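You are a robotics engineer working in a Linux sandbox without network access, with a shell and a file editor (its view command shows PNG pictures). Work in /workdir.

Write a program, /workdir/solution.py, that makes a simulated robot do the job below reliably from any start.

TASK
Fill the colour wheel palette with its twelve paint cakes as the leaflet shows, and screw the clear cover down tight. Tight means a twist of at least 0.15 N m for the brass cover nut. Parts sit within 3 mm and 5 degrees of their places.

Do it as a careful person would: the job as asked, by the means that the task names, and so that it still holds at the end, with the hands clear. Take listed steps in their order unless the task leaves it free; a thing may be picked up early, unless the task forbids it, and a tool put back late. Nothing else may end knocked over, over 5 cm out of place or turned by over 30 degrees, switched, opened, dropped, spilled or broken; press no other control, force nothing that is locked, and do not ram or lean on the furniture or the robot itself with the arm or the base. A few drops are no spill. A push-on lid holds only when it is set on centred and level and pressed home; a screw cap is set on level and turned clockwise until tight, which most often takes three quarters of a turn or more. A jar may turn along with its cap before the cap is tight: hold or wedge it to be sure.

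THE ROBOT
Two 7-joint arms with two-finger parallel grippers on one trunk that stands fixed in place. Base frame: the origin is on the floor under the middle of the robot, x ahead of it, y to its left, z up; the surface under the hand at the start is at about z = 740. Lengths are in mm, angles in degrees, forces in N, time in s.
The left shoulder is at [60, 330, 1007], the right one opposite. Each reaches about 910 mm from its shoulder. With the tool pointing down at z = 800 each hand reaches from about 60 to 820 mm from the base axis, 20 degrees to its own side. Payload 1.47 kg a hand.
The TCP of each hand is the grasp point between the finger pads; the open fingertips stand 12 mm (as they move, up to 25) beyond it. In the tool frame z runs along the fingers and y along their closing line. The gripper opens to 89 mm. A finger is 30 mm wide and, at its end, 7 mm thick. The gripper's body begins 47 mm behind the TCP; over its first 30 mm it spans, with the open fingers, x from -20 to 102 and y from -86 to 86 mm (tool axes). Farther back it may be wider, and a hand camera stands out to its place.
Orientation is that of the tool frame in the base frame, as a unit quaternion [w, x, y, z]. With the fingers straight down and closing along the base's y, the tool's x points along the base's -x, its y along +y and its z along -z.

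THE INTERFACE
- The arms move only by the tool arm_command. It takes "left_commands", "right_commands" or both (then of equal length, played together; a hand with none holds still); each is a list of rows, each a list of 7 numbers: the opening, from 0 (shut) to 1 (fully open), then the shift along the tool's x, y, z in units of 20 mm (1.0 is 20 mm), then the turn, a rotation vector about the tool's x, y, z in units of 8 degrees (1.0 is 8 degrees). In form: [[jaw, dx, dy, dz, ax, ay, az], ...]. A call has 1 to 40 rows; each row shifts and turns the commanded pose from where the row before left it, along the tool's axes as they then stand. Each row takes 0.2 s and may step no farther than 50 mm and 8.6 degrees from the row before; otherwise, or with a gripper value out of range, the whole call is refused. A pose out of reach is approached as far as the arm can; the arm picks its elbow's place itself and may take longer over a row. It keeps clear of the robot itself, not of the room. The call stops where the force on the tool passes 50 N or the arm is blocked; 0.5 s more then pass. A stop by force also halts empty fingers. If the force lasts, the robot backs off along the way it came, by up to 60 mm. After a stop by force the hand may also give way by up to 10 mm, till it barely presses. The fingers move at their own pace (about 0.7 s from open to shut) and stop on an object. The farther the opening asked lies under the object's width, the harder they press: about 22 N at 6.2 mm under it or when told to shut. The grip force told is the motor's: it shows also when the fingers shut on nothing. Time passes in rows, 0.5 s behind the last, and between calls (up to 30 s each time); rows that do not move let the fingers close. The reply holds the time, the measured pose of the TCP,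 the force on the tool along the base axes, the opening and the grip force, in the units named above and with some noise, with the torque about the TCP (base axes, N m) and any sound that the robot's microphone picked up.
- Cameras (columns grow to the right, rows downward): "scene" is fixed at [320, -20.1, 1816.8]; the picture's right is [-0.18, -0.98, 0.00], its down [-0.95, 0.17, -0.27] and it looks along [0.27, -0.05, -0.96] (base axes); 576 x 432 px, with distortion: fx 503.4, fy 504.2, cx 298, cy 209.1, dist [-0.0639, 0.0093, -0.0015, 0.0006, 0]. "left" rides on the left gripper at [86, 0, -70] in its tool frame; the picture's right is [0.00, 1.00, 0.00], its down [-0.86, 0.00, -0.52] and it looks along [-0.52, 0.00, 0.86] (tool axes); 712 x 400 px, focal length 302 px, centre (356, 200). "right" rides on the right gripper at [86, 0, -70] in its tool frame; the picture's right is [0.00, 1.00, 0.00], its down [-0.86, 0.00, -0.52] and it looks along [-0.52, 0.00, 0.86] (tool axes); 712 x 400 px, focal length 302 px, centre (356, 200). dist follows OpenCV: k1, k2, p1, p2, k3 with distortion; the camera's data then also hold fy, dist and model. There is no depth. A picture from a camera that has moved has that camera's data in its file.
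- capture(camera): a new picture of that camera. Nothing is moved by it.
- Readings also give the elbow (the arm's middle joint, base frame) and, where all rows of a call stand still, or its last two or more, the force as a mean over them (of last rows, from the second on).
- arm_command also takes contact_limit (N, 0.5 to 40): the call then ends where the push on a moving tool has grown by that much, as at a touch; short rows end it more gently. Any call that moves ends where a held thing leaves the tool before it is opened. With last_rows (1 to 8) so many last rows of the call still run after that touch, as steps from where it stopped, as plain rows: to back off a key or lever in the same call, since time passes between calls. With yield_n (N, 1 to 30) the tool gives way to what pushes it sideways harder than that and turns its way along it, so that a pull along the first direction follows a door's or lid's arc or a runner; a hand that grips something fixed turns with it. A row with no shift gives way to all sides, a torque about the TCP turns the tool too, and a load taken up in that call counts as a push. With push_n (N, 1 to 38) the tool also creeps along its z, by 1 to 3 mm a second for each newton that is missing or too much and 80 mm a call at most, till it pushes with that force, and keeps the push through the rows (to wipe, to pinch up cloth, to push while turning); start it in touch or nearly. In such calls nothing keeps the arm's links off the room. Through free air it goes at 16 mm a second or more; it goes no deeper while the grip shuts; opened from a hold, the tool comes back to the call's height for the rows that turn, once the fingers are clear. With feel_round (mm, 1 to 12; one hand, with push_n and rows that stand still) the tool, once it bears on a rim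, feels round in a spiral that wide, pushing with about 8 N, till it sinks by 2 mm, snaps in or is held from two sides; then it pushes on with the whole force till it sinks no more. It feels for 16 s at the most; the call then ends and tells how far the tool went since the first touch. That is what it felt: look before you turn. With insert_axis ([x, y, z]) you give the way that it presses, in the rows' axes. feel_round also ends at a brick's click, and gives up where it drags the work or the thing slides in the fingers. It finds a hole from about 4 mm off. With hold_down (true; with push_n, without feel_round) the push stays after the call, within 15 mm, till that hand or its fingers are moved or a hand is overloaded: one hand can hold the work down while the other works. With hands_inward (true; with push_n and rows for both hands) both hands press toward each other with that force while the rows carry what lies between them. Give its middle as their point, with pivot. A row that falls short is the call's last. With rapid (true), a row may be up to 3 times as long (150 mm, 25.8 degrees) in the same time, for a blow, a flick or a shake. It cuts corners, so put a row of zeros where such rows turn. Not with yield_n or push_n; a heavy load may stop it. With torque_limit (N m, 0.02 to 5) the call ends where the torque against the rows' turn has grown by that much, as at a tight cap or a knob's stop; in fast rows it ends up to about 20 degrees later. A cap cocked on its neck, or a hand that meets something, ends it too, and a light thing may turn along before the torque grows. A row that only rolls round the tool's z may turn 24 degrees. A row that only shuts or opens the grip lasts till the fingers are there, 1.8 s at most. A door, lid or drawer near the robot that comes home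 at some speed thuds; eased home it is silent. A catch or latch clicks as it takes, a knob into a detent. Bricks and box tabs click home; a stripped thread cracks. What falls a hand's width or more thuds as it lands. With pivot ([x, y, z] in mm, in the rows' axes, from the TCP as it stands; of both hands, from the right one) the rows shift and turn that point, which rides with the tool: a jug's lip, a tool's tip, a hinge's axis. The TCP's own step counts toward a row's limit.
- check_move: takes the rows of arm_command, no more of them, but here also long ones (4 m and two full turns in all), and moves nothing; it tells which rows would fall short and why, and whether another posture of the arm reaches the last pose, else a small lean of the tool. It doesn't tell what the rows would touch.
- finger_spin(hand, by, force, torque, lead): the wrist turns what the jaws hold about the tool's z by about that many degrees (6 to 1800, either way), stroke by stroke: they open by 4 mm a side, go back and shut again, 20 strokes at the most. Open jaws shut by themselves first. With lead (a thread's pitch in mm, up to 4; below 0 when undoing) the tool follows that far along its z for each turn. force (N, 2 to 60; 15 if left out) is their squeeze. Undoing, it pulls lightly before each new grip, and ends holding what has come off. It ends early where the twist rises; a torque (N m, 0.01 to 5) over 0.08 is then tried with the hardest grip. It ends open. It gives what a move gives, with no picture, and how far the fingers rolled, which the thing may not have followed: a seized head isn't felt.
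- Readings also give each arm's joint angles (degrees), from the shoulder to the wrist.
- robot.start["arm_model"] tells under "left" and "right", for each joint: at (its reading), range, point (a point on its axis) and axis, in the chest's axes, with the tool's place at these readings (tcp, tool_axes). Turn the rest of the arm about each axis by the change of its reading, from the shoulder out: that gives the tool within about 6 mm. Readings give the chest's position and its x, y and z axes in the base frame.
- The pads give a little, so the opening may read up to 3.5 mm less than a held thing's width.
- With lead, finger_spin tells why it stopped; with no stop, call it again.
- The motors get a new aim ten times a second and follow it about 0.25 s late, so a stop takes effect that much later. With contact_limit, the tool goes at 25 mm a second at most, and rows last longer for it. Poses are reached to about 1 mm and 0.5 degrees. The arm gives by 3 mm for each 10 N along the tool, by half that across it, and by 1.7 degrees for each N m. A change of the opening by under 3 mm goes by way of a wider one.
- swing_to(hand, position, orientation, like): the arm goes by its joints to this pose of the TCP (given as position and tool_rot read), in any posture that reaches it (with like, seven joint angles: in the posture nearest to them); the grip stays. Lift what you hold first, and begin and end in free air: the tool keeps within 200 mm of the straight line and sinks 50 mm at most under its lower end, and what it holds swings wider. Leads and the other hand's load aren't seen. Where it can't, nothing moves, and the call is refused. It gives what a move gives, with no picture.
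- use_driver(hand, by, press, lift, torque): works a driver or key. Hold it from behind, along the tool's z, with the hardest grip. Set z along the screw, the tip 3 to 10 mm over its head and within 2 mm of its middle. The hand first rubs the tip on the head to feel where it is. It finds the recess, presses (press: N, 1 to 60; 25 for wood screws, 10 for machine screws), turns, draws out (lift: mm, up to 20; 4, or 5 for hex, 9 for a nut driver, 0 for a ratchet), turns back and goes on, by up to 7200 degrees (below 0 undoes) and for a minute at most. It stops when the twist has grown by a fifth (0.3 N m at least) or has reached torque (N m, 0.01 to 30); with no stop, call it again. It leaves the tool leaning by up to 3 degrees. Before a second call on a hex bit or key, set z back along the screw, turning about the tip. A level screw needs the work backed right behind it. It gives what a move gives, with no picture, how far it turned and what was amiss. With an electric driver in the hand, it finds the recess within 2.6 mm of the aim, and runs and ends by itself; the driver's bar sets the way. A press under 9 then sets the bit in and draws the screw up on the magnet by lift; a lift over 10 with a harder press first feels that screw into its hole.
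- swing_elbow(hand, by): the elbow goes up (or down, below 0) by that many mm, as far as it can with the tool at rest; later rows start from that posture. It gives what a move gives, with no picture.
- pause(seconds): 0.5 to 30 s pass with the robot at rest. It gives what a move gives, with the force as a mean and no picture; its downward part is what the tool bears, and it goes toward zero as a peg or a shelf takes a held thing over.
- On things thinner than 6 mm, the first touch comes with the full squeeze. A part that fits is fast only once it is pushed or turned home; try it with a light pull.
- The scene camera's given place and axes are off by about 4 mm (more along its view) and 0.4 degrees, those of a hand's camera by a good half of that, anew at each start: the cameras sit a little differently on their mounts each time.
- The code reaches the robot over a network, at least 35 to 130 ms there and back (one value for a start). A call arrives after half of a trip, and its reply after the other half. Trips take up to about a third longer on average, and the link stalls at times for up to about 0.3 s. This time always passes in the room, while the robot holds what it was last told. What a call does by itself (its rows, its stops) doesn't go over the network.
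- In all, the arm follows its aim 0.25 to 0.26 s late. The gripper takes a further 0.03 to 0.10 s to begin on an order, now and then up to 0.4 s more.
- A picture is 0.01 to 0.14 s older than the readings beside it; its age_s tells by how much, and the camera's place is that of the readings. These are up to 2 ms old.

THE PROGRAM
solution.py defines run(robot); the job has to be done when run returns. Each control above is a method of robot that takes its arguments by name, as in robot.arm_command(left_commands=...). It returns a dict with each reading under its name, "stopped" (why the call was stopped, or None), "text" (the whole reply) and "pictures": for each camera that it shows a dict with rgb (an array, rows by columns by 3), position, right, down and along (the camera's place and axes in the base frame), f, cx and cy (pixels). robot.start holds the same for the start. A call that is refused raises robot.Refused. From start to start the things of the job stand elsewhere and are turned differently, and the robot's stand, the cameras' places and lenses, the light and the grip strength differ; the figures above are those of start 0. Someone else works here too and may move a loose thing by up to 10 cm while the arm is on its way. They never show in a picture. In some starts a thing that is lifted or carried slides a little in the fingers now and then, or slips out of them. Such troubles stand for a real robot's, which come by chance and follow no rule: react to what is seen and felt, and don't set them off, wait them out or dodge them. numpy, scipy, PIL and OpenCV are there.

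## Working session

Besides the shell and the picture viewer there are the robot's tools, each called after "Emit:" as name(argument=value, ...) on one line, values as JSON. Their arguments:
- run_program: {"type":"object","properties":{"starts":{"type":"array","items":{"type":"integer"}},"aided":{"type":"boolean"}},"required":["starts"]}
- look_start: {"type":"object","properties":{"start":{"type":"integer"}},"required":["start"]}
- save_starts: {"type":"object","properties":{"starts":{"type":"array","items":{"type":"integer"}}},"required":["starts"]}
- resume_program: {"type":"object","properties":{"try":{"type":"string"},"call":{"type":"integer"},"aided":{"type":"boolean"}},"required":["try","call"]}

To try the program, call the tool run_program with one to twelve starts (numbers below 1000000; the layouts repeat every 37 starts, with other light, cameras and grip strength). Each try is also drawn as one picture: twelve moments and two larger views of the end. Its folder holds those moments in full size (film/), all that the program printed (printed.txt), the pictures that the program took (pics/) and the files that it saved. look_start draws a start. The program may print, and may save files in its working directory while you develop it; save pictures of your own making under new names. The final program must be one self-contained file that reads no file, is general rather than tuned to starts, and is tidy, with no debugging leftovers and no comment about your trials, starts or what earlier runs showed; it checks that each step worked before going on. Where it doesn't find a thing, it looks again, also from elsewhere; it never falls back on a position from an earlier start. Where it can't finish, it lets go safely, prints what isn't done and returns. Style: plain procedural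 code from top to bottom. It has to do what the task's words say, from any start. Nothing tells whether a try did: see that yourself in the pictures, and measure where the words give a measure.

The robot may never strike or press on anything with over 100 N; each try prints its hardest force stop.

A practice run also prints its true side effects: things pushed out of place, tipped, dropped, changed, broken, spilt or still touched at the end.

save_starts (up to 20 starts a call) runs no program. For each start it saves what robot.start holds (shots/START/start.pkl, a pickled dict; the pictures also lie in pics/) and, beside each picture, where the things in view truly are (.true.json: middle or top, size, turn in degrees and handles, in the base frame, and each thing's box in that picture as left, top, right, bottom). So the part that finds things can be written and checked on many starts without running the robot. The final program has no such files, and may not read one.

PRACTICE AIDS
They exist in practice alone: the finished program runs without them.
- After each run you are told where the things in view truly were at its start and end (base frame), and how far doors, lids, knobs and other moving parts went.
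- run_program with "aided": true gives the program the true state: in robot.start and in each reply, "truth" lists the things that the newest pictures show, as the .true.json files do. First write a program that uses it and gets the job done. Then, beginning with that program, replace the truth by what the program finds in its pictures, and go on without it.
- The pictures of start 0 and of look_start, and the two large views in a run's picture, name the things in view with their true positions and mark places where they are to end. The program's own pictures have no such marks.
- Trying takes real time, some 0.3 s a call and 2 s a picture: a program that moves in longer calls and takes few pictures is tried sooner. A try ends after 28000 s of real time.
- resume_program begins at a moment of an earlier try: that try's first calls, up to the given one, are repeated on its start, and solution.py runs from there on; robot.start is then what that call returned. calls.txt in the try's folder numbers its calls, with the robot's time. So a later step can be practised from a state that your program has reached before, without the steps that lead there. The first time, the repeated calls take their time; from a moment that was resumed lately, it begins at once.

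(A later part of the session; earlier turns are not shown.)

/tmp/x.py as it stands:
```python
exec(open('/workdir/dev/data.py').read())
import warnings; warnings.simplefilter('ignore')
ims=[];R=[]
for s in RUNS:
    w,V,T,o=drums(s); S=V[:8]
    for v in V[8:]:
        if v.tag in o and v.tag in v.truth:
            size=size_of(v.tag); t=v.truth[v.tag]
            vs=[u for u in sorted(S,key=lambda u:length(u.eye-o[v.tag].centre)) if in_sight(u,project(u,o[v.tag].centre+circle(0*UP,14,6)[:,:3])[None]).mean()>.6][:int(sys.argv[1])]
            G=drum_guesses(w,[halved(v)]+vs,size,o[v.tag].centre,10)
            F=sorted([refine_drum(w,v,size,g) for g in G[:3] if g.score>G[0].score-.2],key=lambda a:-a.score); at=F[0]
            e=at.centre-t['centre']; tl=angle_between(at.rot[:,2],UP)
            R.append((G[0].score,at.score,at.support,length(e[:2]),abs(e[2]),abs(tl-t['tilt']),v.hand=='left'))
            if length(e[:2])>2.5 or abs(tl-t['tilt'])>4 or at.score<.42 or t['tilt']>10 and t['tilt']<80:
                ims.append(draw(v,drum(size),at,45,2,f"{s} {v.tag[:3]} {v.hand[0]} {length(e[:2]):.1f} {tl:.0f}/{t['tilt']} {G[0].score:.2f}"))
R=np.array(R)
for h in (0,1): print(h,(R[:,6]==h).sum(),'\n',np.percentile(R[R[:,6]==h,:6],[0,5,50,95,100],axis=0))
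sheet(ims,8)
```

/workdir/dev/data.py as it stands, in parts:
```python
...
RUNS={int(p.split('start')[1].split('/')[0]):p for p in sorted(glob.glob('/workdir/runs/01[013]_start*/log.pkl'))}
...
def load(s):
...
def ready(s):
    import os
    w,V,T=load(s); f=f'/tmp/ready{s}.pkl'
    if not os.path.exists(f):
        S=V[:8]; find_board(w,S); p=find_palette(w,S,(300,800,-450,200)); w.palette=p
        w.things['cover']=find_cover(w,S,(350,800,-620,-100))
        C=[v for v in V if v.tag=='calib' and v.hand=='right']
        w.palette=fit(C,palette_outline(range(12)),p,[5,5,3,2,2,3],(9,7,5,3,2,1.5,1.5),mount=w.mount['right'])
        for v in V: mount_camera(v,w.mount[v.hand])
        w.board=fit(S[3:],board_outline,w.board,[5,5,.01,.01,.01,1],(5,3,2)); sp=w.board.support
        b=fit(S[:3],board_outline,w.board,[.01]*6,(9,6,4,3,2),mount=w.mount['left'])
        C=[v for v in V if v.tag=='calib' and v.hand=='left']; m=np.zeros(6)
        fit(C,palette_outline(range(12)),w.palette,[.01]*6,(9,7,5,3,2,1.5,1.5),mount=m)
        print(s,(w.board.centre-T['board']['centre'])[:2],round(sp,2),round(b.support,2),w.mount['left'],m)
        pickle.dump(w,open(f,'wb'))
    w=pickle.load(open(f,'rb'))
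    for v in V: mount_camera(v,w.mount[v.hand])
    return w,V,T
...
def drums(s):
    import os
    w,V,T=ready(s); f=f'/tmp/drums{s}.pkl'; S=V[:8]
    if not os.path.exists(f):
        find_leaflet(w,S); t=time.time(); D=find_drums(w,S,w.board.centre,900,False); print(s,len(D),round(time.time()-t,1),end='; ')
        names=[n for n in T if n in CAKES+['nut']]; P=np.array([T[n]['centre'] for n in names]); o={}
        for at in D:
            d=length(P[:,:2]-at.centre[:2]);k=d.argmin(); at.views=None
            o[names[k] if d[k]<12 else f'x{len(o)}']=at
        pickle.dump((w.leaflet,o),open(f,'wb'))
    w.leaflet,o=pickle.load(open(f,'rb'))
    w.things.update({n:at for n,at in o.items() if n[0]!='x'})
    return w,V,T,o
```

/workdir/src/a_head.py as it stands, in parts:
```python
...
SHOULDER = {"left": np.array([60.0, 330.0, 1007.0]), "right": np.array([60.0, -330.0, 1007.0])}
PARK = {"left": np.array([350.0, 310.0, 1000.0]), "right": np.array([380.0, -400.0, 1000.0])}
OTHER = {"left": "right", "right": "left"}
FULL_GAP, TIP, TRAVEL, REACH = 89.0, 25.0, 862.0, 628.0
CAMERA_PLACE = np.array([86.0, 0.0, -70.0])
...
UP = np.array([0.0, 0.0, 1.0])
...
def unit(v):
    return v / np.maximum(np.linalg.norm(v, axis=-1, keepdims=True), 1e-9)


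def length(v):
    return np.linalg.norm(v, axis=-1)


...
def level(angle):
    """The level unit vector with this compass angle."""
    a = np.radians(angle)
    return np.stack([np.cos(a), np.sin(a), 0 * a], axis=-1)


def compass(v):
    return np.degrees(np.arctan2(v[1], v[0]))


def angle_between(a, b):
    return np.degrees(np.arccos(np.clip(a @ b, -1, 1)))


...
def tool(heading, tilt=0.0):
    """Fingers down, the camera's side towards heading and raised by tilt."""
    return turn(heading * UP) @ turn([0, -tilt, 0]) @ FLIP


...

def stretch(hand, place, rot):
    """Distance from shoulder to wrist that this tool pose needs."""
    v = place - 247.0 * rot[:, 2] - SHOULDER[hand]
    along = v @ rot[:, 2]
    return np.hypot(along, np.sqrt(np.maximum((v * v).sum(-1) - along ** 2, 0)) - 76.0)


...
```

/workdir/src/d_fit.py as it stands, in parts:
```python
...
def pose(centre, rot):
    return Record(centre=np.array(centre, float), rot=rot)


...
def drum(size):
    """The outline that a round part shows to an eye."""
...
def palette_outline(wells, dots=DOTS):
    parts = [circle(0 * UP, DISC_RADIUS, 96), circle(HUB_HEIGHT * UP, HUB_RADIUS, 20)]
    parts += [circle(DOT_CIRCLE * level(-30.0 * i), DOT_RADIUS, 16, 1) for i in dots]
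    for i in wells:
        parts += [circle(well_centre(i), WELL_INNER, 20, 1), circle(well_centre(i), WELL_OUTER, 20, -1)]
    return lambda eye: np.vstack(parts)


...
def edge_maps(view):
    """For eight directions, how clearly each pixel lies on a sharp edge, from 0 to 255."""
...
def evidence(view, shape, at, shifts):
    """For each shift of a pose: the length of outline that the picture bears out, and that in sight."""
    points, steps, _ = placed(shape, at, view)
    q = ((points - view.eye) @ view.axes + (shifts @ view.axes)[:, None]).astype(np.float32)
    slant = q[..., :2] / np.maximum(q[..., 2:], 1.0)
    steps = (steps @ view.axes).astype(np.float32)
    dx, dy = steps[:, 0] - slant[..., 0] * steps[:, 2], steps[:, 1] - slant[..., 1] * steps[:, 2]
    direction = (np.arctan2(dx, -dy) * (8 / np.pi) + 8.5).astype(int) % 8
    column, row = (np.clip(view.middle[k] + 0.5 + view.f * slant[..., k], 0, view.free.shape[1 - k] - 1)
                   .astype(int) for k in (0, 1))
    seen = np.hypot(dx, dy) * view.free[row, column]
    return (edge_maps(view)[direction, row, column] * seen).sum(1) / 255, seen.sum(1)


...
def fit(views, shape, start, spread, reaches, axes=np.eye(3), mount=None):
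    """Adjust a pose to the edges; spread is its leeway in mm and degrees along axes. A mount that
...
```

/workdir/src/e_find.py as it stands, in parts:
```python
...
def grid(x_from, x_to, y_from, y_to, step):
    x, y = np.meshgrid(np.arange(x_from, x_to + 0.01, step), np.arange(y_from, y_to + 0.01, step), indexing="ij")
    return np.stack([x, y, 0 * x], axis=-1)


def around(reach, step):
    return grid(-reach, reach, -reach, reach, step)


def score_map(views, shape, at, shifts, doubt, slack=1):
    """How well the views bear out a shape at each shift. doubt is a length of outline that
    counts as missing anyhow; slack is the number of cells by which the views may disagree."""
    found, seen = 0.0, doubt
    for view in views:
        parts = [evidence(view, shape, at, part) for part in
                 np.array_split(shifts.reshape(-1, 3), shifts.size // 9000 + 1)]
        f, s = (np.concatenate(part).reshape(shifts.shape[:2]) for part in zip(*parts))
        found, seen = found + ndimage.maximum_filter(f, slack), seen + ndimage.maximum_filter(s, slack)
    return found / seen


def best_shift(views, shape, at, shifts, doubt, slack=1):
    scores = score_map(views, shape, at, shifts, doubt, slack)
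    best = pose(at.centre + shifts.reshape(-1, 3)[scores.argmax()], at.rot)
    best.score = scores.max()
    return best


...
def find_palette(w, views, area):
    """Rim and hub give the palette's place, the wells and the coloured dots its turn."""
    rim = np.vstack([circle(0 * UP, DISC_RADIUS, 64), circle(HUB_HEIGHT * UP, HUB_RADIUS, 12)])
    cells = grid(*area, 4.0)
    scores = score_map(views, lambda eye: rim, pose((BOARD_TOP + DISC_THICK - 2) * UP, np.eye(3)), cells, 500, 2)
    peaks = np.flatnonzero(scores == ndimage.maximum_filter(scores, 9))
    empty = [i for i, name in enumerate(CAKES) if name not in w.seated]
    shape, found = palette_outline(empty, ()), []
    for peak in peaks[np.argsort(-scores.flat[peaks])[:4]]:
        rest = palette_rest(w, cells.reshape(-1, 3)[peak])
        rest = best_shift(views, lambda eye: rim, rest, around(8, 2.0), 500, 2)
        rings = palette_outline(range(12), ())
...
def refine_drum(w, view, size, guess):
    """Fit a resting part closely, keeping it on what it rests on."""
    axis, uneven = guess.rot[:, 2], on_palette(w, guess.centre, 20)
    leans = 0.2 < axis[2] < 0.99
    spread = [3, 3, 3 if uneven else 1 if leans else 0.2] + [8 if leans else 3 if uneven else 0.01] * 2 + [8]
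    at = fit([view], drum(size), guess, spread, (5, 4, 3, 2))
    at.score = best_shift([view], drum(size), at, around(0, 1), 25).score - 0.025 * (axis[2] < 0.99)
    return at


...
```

View /tmp/a.png

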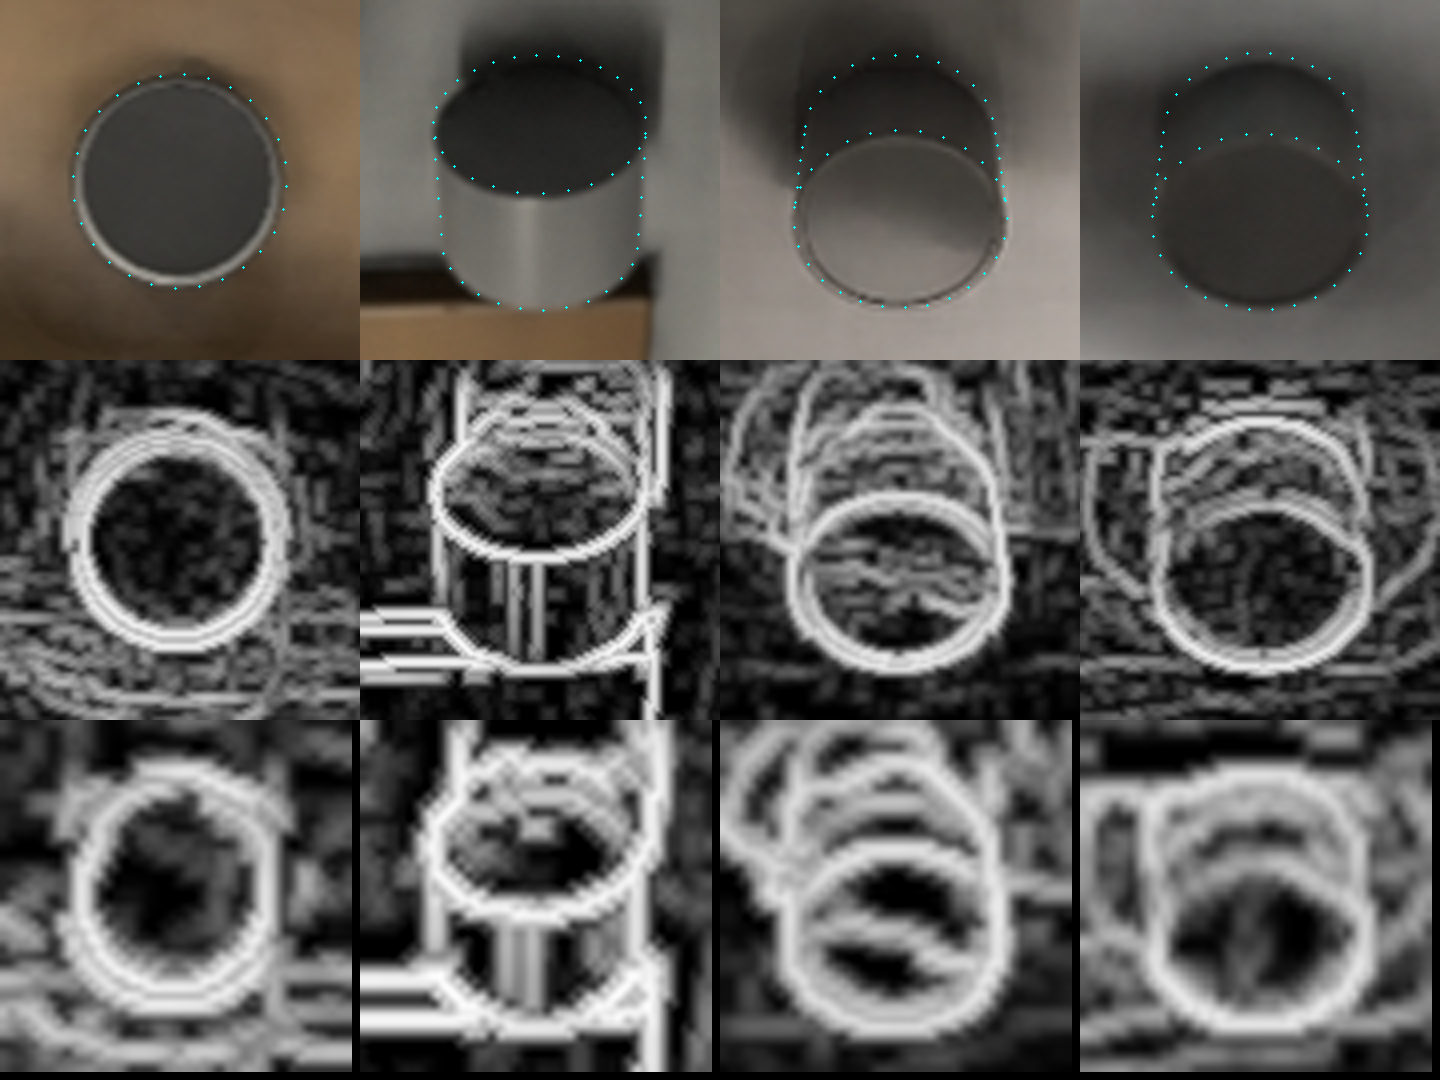

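```bash
cd /workdir; python - <<'E'
import re
s=open('/workdir/src/e_find.py').read()
a=s.index("def score_map("); b=s.index("    best = pose(at.centre + shifts")
s=s[:a]+'''def score_map(views, shape, at, shifts, doubt):
    """How well the views bear out a shape at each shift; doubt mm of outline count as missing anyhow."""
    parts = np.array_split(shifts.reshape(-1, 3), shifts.size // 3000 + 1)
    found, seen = sum(np.hstack([evidence(view, shape, at, part) for part in parts]) for view in views)
    return (found / (seen + doubt)).reshape(shifts.shape[:2])


def best_shift(views, shape, at, shifts, doubt):
    scores = score_map(views, shape, at, shifts, doubt)
'''+s[b:]
s=re.sub(r", (300|500|1500|25), 2\)",r", \1)",s)
s=s.replace('''    at = fit([view], drum(size), guess, spread, (5, 4, 3, 2))
''','''    guess = best_shift([view], drum(size), guess, around(3.0, 0.6), 25)
    at = fit([view], drum(size), guess, spread, (4, 3, 2) if axis[2] < 0.99 else (2, 1.5))
''')
s=s.replace("cells = grid(*area, 4.0)","cells = grid(*area, 3.0)")
open('/workdir/src/e_find.py','w').write(s)
s=open('/workdir/src/d_fit.py').read()
s=s.replace("return (edge_maps(view)[direction, row, column] * seen).sum(1) / 255, seen.sum(1)","return np.array([(edge_maps(view)[direction, row, column] * seen).sum(1) / 255, seen.sum(1)])")
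open('/workdir/src/d_fit.py','w').write(s)
s=open('/workdir/dev/data.py').read()
s=s.replace("b=fit(S[:3],board_outline,w.board,[.01]*6,(9,6,4,3,2),mount=w.mount['left'])","b=w.board")
s=s.replace("; m=np.zeros(6)","; m=w.mount['left']").replace("fit(C,palette_outline(range(12)),w.palette,[.01]*6,","fit(C[:1]+S[:3],palette_outline(range(12)),w.palette,[.01]*6,")
s=s.replace("print(s,(w.board.centre-T['board']['centre'])[:2],round(sp,2),round(b.support,2),w.mount['left'],m)","print(s,(w.board.centre-T['board']['centre'])[:2],(w.palette.centre+22.6*w.palette.rot[:,2]-T['palette']['centre']),(w.things['cover'].centre-T['cover']['centre']),m,end=' ')")
s=s.replace("round(time.time()-t,1),end='; ')","round(time.time()-t,1),end=' ')").replace("        pickle.dump((w.leaflet,o)","        print(np.sort([a.score for n,a in o.items() if n[0]!='x'])[:2],np.sort([a.score for n,a in o.items() if n[0]=='x'])[-1:],sum(n[0]!='x' for n in o),[n for n,a in o.items() if n in T and abs(angle_between(a.rot[:,2],UP)-T[n]['tilt'])>15])\n        pickle.dump((w.leaflet,o)")
open('/workdir/dev/data.py','w').write(s)
E
rm /tmp/ready*.pkl /tmp/drums*.pkl; time python /tmp/x.py 0;  python /tmp/x.py 2
```

```text
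1 [-0.2  -0.09] [0.19 0.06 0.21] [-0.92  0.83  1.77] [ 0.97 -0.01  0.5  -0.21 -0.04 -0.08] 1 15 3.2 [0.57 0.61] [0.36] 13 []
25 [0.45 0.59] [-0.03  0.22  0.02] [ 0.92  1.93 -1.97] [ 1.49 -2.25 -2.65 -0.06 -0.11  0.34] 25 16 2.5 [0.54 0.63] [0.35] 13 []
11 [-0.07 -1.34] [-0.27 -0.18 -0.31] [-1.04  0.74  1.89] [ 0.05  0.53  2.01  0.02 -0.29 -0.05] 11 15 3.0 [0.46 0.58] [0.38] 13 []
14 [ 0.67 -0.19] [0.34 0.08 0.08] [-0.37  1.61  0.37] [-1.05  1.42 -2.89 -0.06 -0.05  0.11] 14 15 3.2 [0.57 0.59] [0.31] 13 ['nut']
18 [-0.23  0.17] [-0.14  0.22 -0.05] [0.51 1.53 0.26] [ 0.35  2.33  0.37 -0.03 -0.21  0.  ] 18 25 5.0 [0.59 0.64] [0.43] 13 []
29 [0.24 0.41] [ 0.19  0.1  -0.3 ] [ 1.79 -0.8   1.07] [ 3.79 -1.56  2.36  0.13 -0.08 -0.14] 29 16 3.1 [0.45 0.67] [0.3] 13 []
30 [-0.24  1.84] [-0.07  0.21 -0.11] [-1.94  2.05  0.87] [-1.46 -0.15  0.99 -0.03 -0.07 -0.16] 30 15 2.9 [0.52 0.62] [0.33] 13 ['nut']
33 [0.   0.58] [-0.31 -0.05 -0.18] [-1.56  1.39 -1.76] [ 0.69  2.71  0.8   0.09 -0.48  0.05] 33 22 5.9 [0.65 0.66] [0.4] 13 []
4 [ 0.95 -0.6 ] [ 0.18  0.09 -0.33] [ 1.41  2.2  -0.14] [ 2.97 -0.35 -2.05 -0.1  -0.37 -0.08] 4 26 6.9 [0.52 0.59] [0.43] 13 []
8 [ 0.17 -0.19] [ 0.04  0.13 -0.07] [-0.32  1.46  0.48] [ 0.6  -0.29 -0.06 -0.33 -0.27  0.14] 8 21 3.3 [0.53 0.63] [0.37] 13 []
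9 [0.4  0.38] [ 0.01  0.14 -0.33] [ 1.99  2.93 -0.21] [-0.   -0.71 -3.06  0.05 -0.28  0.02] 9 19 4.3 [0.59 0.65] [0.38] 13 []
0 48 
 [[ 0.27  0.18  0.47  0.04  0.01  0.  ]
 [ 0.54  0.5   0.55  0.09  0.03  0.  ]
 [ 0.67  0.62  0.75  0.4   0.06  0.  ]
 [ 0.71  0.71  0.87  0.74  0.28  1.62]
 [ 0.72  0.73  0.91 96.25  3.   90.  ]]
1 28 
 [[ 0.26  0.18  0.38  0.03  0.    0.  ]
 [ 0.6   0.55  0.64  0.08  0.01  0.  ]
 [ 0.66  0.64  0.79  0.54  0.07  0.  ]
 [ 0.71  0.69  0.9   2.07  1.    9.14]
 [ 0.73  0.71  0.92 59.13  6.12 41.59]]
0 48 
 [[ 0.55  0.11  0.37  0.04  0.01  0.  ]
 [ 0.6   0.5   0.56  0.09  0.03  0.  ]
 [ 0.71  0.63  0.76  0.4   0.06  0.  ]
 [ 0.77  0.71  0.89  0.73  0.28  1.62]
 [ 0.8   0.73  0.91 87.34  3.01 90.  ]]
1 28 
 [[ 0.5   0.06  0.21  0.03  0.    0.  ]
 [ 0.62  0.55  0.64  0.08  0.01  0.  ]
 [ 0.7   0.64  0.8   0.54  0.06  0.  ]
 [ 0.78  0.69  0.9   1.58  0.11  2.35]
 [ 0.8   0.71  0.92 69.16  0.66  5.81]]
real	3m24.547s
user	3m21.108s
sys	0m0.987s
```

```bash
cd /workdir; for r in 007 008 009; do echo == $r; grep -v "^left\|^chest\|^right_joint\|^right_elbow\|^right_tool\|^$" runs/${r}_start0/printed.txt | cut -c1-330 | tail -14; done; python - <<'E'
import pickle
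for r in ('006','007'):
    L=pickle.load(open(f'/workdir/runs/{r}_start0/log.pkl','rb'))
    print(r,[(i,e['tag']) for i,e in enumerate(L)]); 
print(L[0]['state'].keys())
E
```

```text
== 007
nut down [ 522.2 -143.3  833.9] err [ 0.   -0.55 13.9 ] F [-0.6, -0.6, 0.3] T [0.01, 0.02, -0.01] gap 27.9 22.1 t 89.6 stopped in row 13 (right hand): the force on the tool changed by as much as was asked; the
   truth [('colour wheel palette', [522.0, -143.0, 780.0], -89.0, 0), ('clear palette cover', [523.0, -143.0, 789.0], 1.0, 0), ('brass cover nut', [522.0, -143.0, 812.0], -38.0, 0)]
feel [ 518.7 -145.6  832.3] err [-3.5 -2.3 -1.6] F [0.3, 0.7, 1.0] T [0.05, -0.01, -0.03] gap 27.1 21.9 t 106.1 stopped in row 3 (right hand): it sank and bears again, or is held from two sides; the com
   TEXT ['right_ft_force: [0.3, 0.7, 1.0]', 'right_mean force: [-0.07, -0.14, 4.11]', 'right_torque: [0.05, -0.01, -0.03]', 'right_finger_gap: 27.1', 'right_finger_force: 21.9', "right joints allow a turn about the tool's z of: [330.0, -60.0]", 'the right tool went since the first touch: [-3.6, -2.5, -1.5]', 'stopped in row 3 (r
   truth [('colour wheel palette', [519.0, -146.0, 780.0], -89.0, 0), ('clear palette cover', [520.0, -146.0, 789.0], 1.0, 0), ('brass cover nut', [519.0, -146.0, 812.0], -36.0, 0)]
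spin [ 518.1 -145.3  831.9] err [-0.6  0.3 -0.4] F [0.4, 0.3, -0.3] T [0.02, 0.0, -0.03] gap 41.9 0.1 t 146.4 
   TEXT ['right_ft_force: [0.4, 0.3, -0.3]', 'right_mean force: [0.09, 0.1, 0.06]', 'right_torque: [0.02, 0.0, -0.03]', 'right_finger_gap: 41.9', 'right_finger_force: 0.1', 'fingers rolled: 720.0', 'strokes: 5']
   truth [('colour wheel palette', [519.0, -146.0, 780.0], -89.0, 0), ('clear palette cover', [520.0, -146.0, 789.0], 1.0, 0), ('brass cover nut', [519.0, -146.0, 810.0], -34.0, 0)]
spin [ 518.6 -146.   830.6] err [-0.1 -0.4 -1.7] F [-0.5, -0.4, 0.8] T [0.0, -0.02, -0.03] gap 41.9 0.1 t 195.9 
   TEXT ['right_ft_force: [-0.5, -0.4, 0.8]', 'right_mean force: [0.14, -0.02, -0.04]', 'right_torque: [0.0, -0.02, -0.03]', 'right_finger_gap: 41.9', 'right_finger_force: 0.1', 'fingers rolled: 720.0', 'strokes: 6']
   truth [('colour wheel palette', [519.0, -146.0, 780.0], -89.0, 0), ('clear palette cover', [520.0, -146.0, 789.0], 1.0, 0), ('brass cover nut', [519.0, -146.0, 808.0], -33.0, 0)]
spin [ 518.6 -146.4  829.5] err [-0.1 -0.8 -2.8] F [0.4, -0.2, 0.8] T [0.01, 0.01, -0.01] gap 41.9 0.2 t 245.4 
   TEXT ['right_ft_force: [0.4, -0.2, 0.8]', 'right_mean force: [0.06, 0.21, 0.01]', 'right_torque: [0.01, 0.01, -0.01]', 'right_finger_gap: 41.9', 'right_finger_force: 0.2', 'fingers rolled: 720.0', 'strokes: 6']
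   truth [('colour wheel palette', [519.0, -146.0, 780.0], -89.0, 0), ('clear palette cover', [520.0, -146.0, 789.0], 1.0, 0), ('brass cover nut', [519.0, -146.0, 806.0], -34.0, 0)]
== 008
spin [ 520.6 -144.8  829. ] err [-0.3 -0.4  0. ] F [-0.2, 0.8, 0.2] T [-0.01, 0.01, 0.01] gap 41.5 0.1 t 248.8 the twist at the wrist rose to the torque asked for
   TEXT ['fingers rolled: 21.0', 'strokes: 2', 'stopped: the twist at the wrist rose to the torque asked for']
   truth [('colour wheel palette', [521.0, -144.0, 780.0], -89.0, 0), ('clear palette cover', [522.0, -144.0, 789.0], 1.0, 0), ('brass cover nut', [521.0, -144.0, 806.0], -67.0, 0)]
spin [ 520.5 -144.7  829.2] err [-0.4 -0.3  0.2] F [0.8, 0.2, -0.1] T [-0.02, 0.0, -0.01] gap 41.5 0.1 t 260.5 the twist at the wrist rose to the torque asked for
   TEXT ['fingers rolled: 2.0', 'strokes: 2', 'stopped: the twist at the wrist rose to the torque asked for']
   truth [('colour wheel palette', [521.0, -144.0, 780.0], -89.0, 0), ('clear palette cover', [522.0, -144.0, 789.0], 1.0, 0), ('brass cover nut', [521.0, -144.0, 806.0], -71.0, 0)]
== 009
   TEXT ['fingers rolled: 90.0', 'strokes: 2']
   truth [('colour wheel palette', [521.0, -144.0, 780.0], -89.0, 0), ('brass cover nut', [521.0, -144.0, 806.0], -72.0, 0)]
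spin 0.4 [ 520.5 -143.7  829.8] err [-0.5  0.5  0.5] F [-0.1, 0.9, -0.4] T [0.0, 0.0, -0.01] gap 42.3 0.1 t 291.5 
   TEXT ['fingers rolled: 90.0', 'strokes: 2']
   truth [('colour wheel palette', [521.0, -144.0, 780.0], -90.0, 0), ('brass cover nut', [521.0, -144.0, 806.0], -73.0, 0)]
grip [ 520.5 -143.7  829.8] err [0. 0. 0.] F [0.1, 0.4, 0.2] T [-0.01, -0.02, -0.03] gap 27.5 21.8 t 293.1 
[0.14, -0.14, 0.08]
mv [ 520.9 -144.1  843.4] err [ 0.4 -0.4 -1.4] F [-0.9, -0.2, -9.7] T [0.05, 0.03, -0.02] gap 27.5 21.9 t 297.1 
[-0.03, -0.04, -9.86]
mv [ 559.1 -274.2  843.8] err [-1.4 -0.5 -1. ] F [0.2, 0.8, -10.2] T [0.02, 0.0, 0.0] gap 27.5 22.0 t 303.1 
mv [ 559.8 -274.1  830.2] err [-0.7 -0.4  3.4] F [0.8, 0.2, -9.7] T [0.01, 0.06, -0.05] gap 27.5 21.5 t 305.6 stopped in row 9 (right hand): the force on the tool changed by as much as was asked; the 
grip [ 560.6 -274.   830.1] err [ 0.8  0.1 -0.1] F [0.3, -0.8, 0.0] T [0.0, 0.02, 0.0] gap 53.7 0.1 t 307.0 
mv [ 563.6 -276.6  908.8] err [ 3.1 -2.9 -1. ] F [0.6, -0.6, -0.2] T [0.0, 0.01, -0.01] gap 53.7 0.0 t 308.1 
   truth [('colour wheel palette', [560.0, -274.0, 780.0], -48.0, 0), ('brass cover nut', [560.0, -274.0, 806.0], -32.0, 0)]
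006 [(0, 'held0'), (1, 'held'), (2, 'over'), (3, 'in'), (4, 'over'), (5, 'in'), (6, 'over'), (7, 'in'), (8, 'over'), (9, 'in'), (10, 'over'), (11, 'in'), (12, 'after'), (13, 'cover'), (14, 'cover'), (15, 'cover'), (16, 'coverheld0'), (17, 'coverheld'), (18, 'coverover'), (19, 'coverdown')]
007 [(0, 'felt'), (1, 'coverdown'), (2, 'covered'), (3, 'nut'), (4, 'nut'), (5, 'nutheld0'), (6, 'nutheld'), (7, 'nutover'), (8, 'nutdown'), (9, 'nutfelt'), (10, 'spun'), (11, 'spun'), (12, 'spun')]
dict_keys(['stopped', 'clock', 'left_position', 'left_tool_rot', 'left_ft_force', 'left_mean force', 'left_torque', 'left_finger_gap', 'left_finger_force', 'left_joint angles', 'left_elbow', 'right_position', 'right_tool_rot', 'right_ft_force', 'right_mean force', 'right_torque', 'right_finger_gap', 'right_finger_force', 'right_joint angles', 'right_elbow', "right joints allow a turn about the tool's z of", 'the right tool went since the first touch', 'chest position', 'chest axes', 'stopped in row 3 (right hand)', 'truth'])
```

```bash
cd /workdir; python - <<'E'
s=open('/workdir/src/a_head.py').read()
a=s.index("def stretch(")
s=s[:a]+'''def posture(hand, place, rot):
    """Joint angles of the arm's plain posture, elbow up, for a tool pose; and how far it stretches."""
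    z, side = rot[:, 2], 1 if hand == "left" else -1
    flange = place - WRIST_LENGTH * z - SHOULDER[hand]
    forearm = unit(flange) - 0.5 * UP
    for _ in range(8):
        out = unit(forearm - (forearm @ z) * z)
        wrist = flange - WRIST_OFFSET * out
        span, slope, bearing = length(wrist), angle_between(unit(wrist), UP), compass(wrist)
        upper, lower = (np.degrees(np.arccos(np.clip((a * a + span * span - b * b) / (2 * a * span), -1, 1)))
                        for a, b in (ARM_LINKS, ARM_LINKS[::-1]))
        shoulder, pitch = slope - upper - 10.2, slope + lower + 12.8
        forearm = np.sin(np.radians(pitch)) * level(bearing) + np.cos(np.radians(pitch)) * UP
    across = level(bearing + 90)
    twist = np.degrees(np.arctan2(z @ across, z @ np.cross(across, forearm)))
    roll = np.degrees(np.arctan2(rot[:, 1] @ out, rot[:, 0] @ out))
    return np.array([-side * bearing, shoulder, 0, pitch - shoulder, side * twist,
                     angle_between(forearm, z), side * roll]), span


def strain(hand, place, rot):
    """A cost that grows as a tool pose nears the limits of the arm; infinite beyond them."""
    joints, span = posture(hand, place, rot)
    twist, bend, roll = np.abs(joints[4:])
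    if span > REACH or joints[3] > 168 or twist > 105 or bend < 10 or roll > 163:
        return np.inf
    return (0.12 * max(0.0, roll - 110) + 0.1 * max(0.0, span - 605) + 0.3 * max(0.0, joints[3] - 150)
            + 0.6 * max(0.0, 28 - bend) + 0.1 * max(0.0, twist - 50))


'''
s=s.replace("FULL_GAP, TIP, TRAVEL, REACH = 89.0, 25.0, 862.0, 628.0","ARM_LINKS, WRIST_OFFSET, WRIST_LENGTH, REACH = (297.6, 351.2), 76.0, 247.0, 632.0\nFULL_GAP, TIP = 89.0, 25.0\nLOW, HIGH, SWING = 826.0, 860.0, 910.0")
s=s.replace('''PARK = {"left": np.array([350.0, 310.0, 1000.0]), "right": np.array([380.0, -400.0, 1000.0])}''','''PARK = {"left": np.array([330.0, 310.0, 1000.0]), "right": np.array([330.0, -400.0, 1000.0])}''')
open('/workdir/src/a_head.py','w').write(s)
E
cat > /tmp/y.py <<'E'
exec(open('/workdir/dev/data.py').read())
k=0
for s in (9,18,4,30):
    d=pickle.load(open(RUNS[s],'rb'))
    for e in d['log']:
        if abs(e['J'][2])<9 and (abs(e['aim'][1][2,2])<.99 or k%5==0):
            j,sp=posture(e['hand'],*e['aim']); print(e['hand'],np.round(e['J']),j.round(),round(sp))
        k+=1
for h in PARK: print(posture(h,PARK[h],tool(0)))
print(posture('right',np.array([60+715,-330,795.]),tool(0)),posture('right',np.array([283,-315,775.]),tool(0)))
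E
python /tmp/y.py | tail -22
```

```text
left [ 13. -33.   7. 149.  -2.  50.  20.] [ 20. -33.   0. 149.   7.  50.  24.] 299
left [  3.  14.   8. 112. -18.  24.  25.] [ 11.  13.   0. 113.  14.  24.  22.] 462
right [44. 48.  1. 70. -1. 61. 44.] [44. 49.  0. 70. -0. 62. 44.] 596
right [27. 52.  2. 64. -2. 64. 48.] [28. 52.  0. 64. -0. 64. 48.] 608
left [ 40.  26.  -5. 117. -33. -10.  30.] [ 40.  34.   0.  86.   0.  15. 180.] 554
left [ 14. -33.   6. 149.  -2.  50.  20.] [ 20. -33.   0. 149.   7.  50.  24.] 299
left [  4.  -8.   9. 138. -16.  20.  27.] [ 13.  -7.   0. 138.  19.  21.  29.] 354
left [  3.  14.   8. 112. -17.  24.  24.] [ 11.  13.   0. 113.  14.  24.  22.] 462
right [ -0. -37.  -0. 152.   0.  50.  -0.] [  0. -37.   0. 152.  -0.  50.  -0.] 283
right [ -0.   1.   0. 129.  -0.  18.   0.] [  0.   1.   0. 129.  -0.  19.  -0.] 393
right [ 22.  24.   6.  96. -28.  35.  46.] [27. 24.  0. 96. 24. 34. 44.] 522
right [ 26.   6.   6. 120. -34.  31.  58.] [ 33.   5.   0. 121.  32.  31.  57.] 429
right [ 29.  29.   2. 100. -32.  40.  74.] [ 31.  29.   0. 100.  31.  39.  73.] 509
right [ 16.   9.  -5. 128.  39.  33. -83.] [ 11.   9.   0. 128. -38.  33. -82.] 396
right [  24.   12.   -2.  120.   -4.   44. -128.] [  22.   13.    0.  119.    5.   45. -127.] 434
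left [ 68.  56.  -4.  64. -24.  52.  80.] [66. 55.  0. 65. 28. 53. 82.] 606
(array([  4.24, -41.86,   0.  , 146.83,   0.  ,  75.03,   4.24]), np.float64(309.06886195980684))
(array([-14.53, -39.98,   0.  , 145.76,  -0.  ,  74.21, -14.53]), np.float64(314.2915365227271))
(array([ 0.  , 66.37,  0.  , 42.01, -0.  , 71.62, -0.  ]), np.float64(639.9578111094512)) (array([  3.85, -24.34,   0.  , 178.31,  -0.  ,  26.03,   3.85]), np.float64(148.2646448986138))
```

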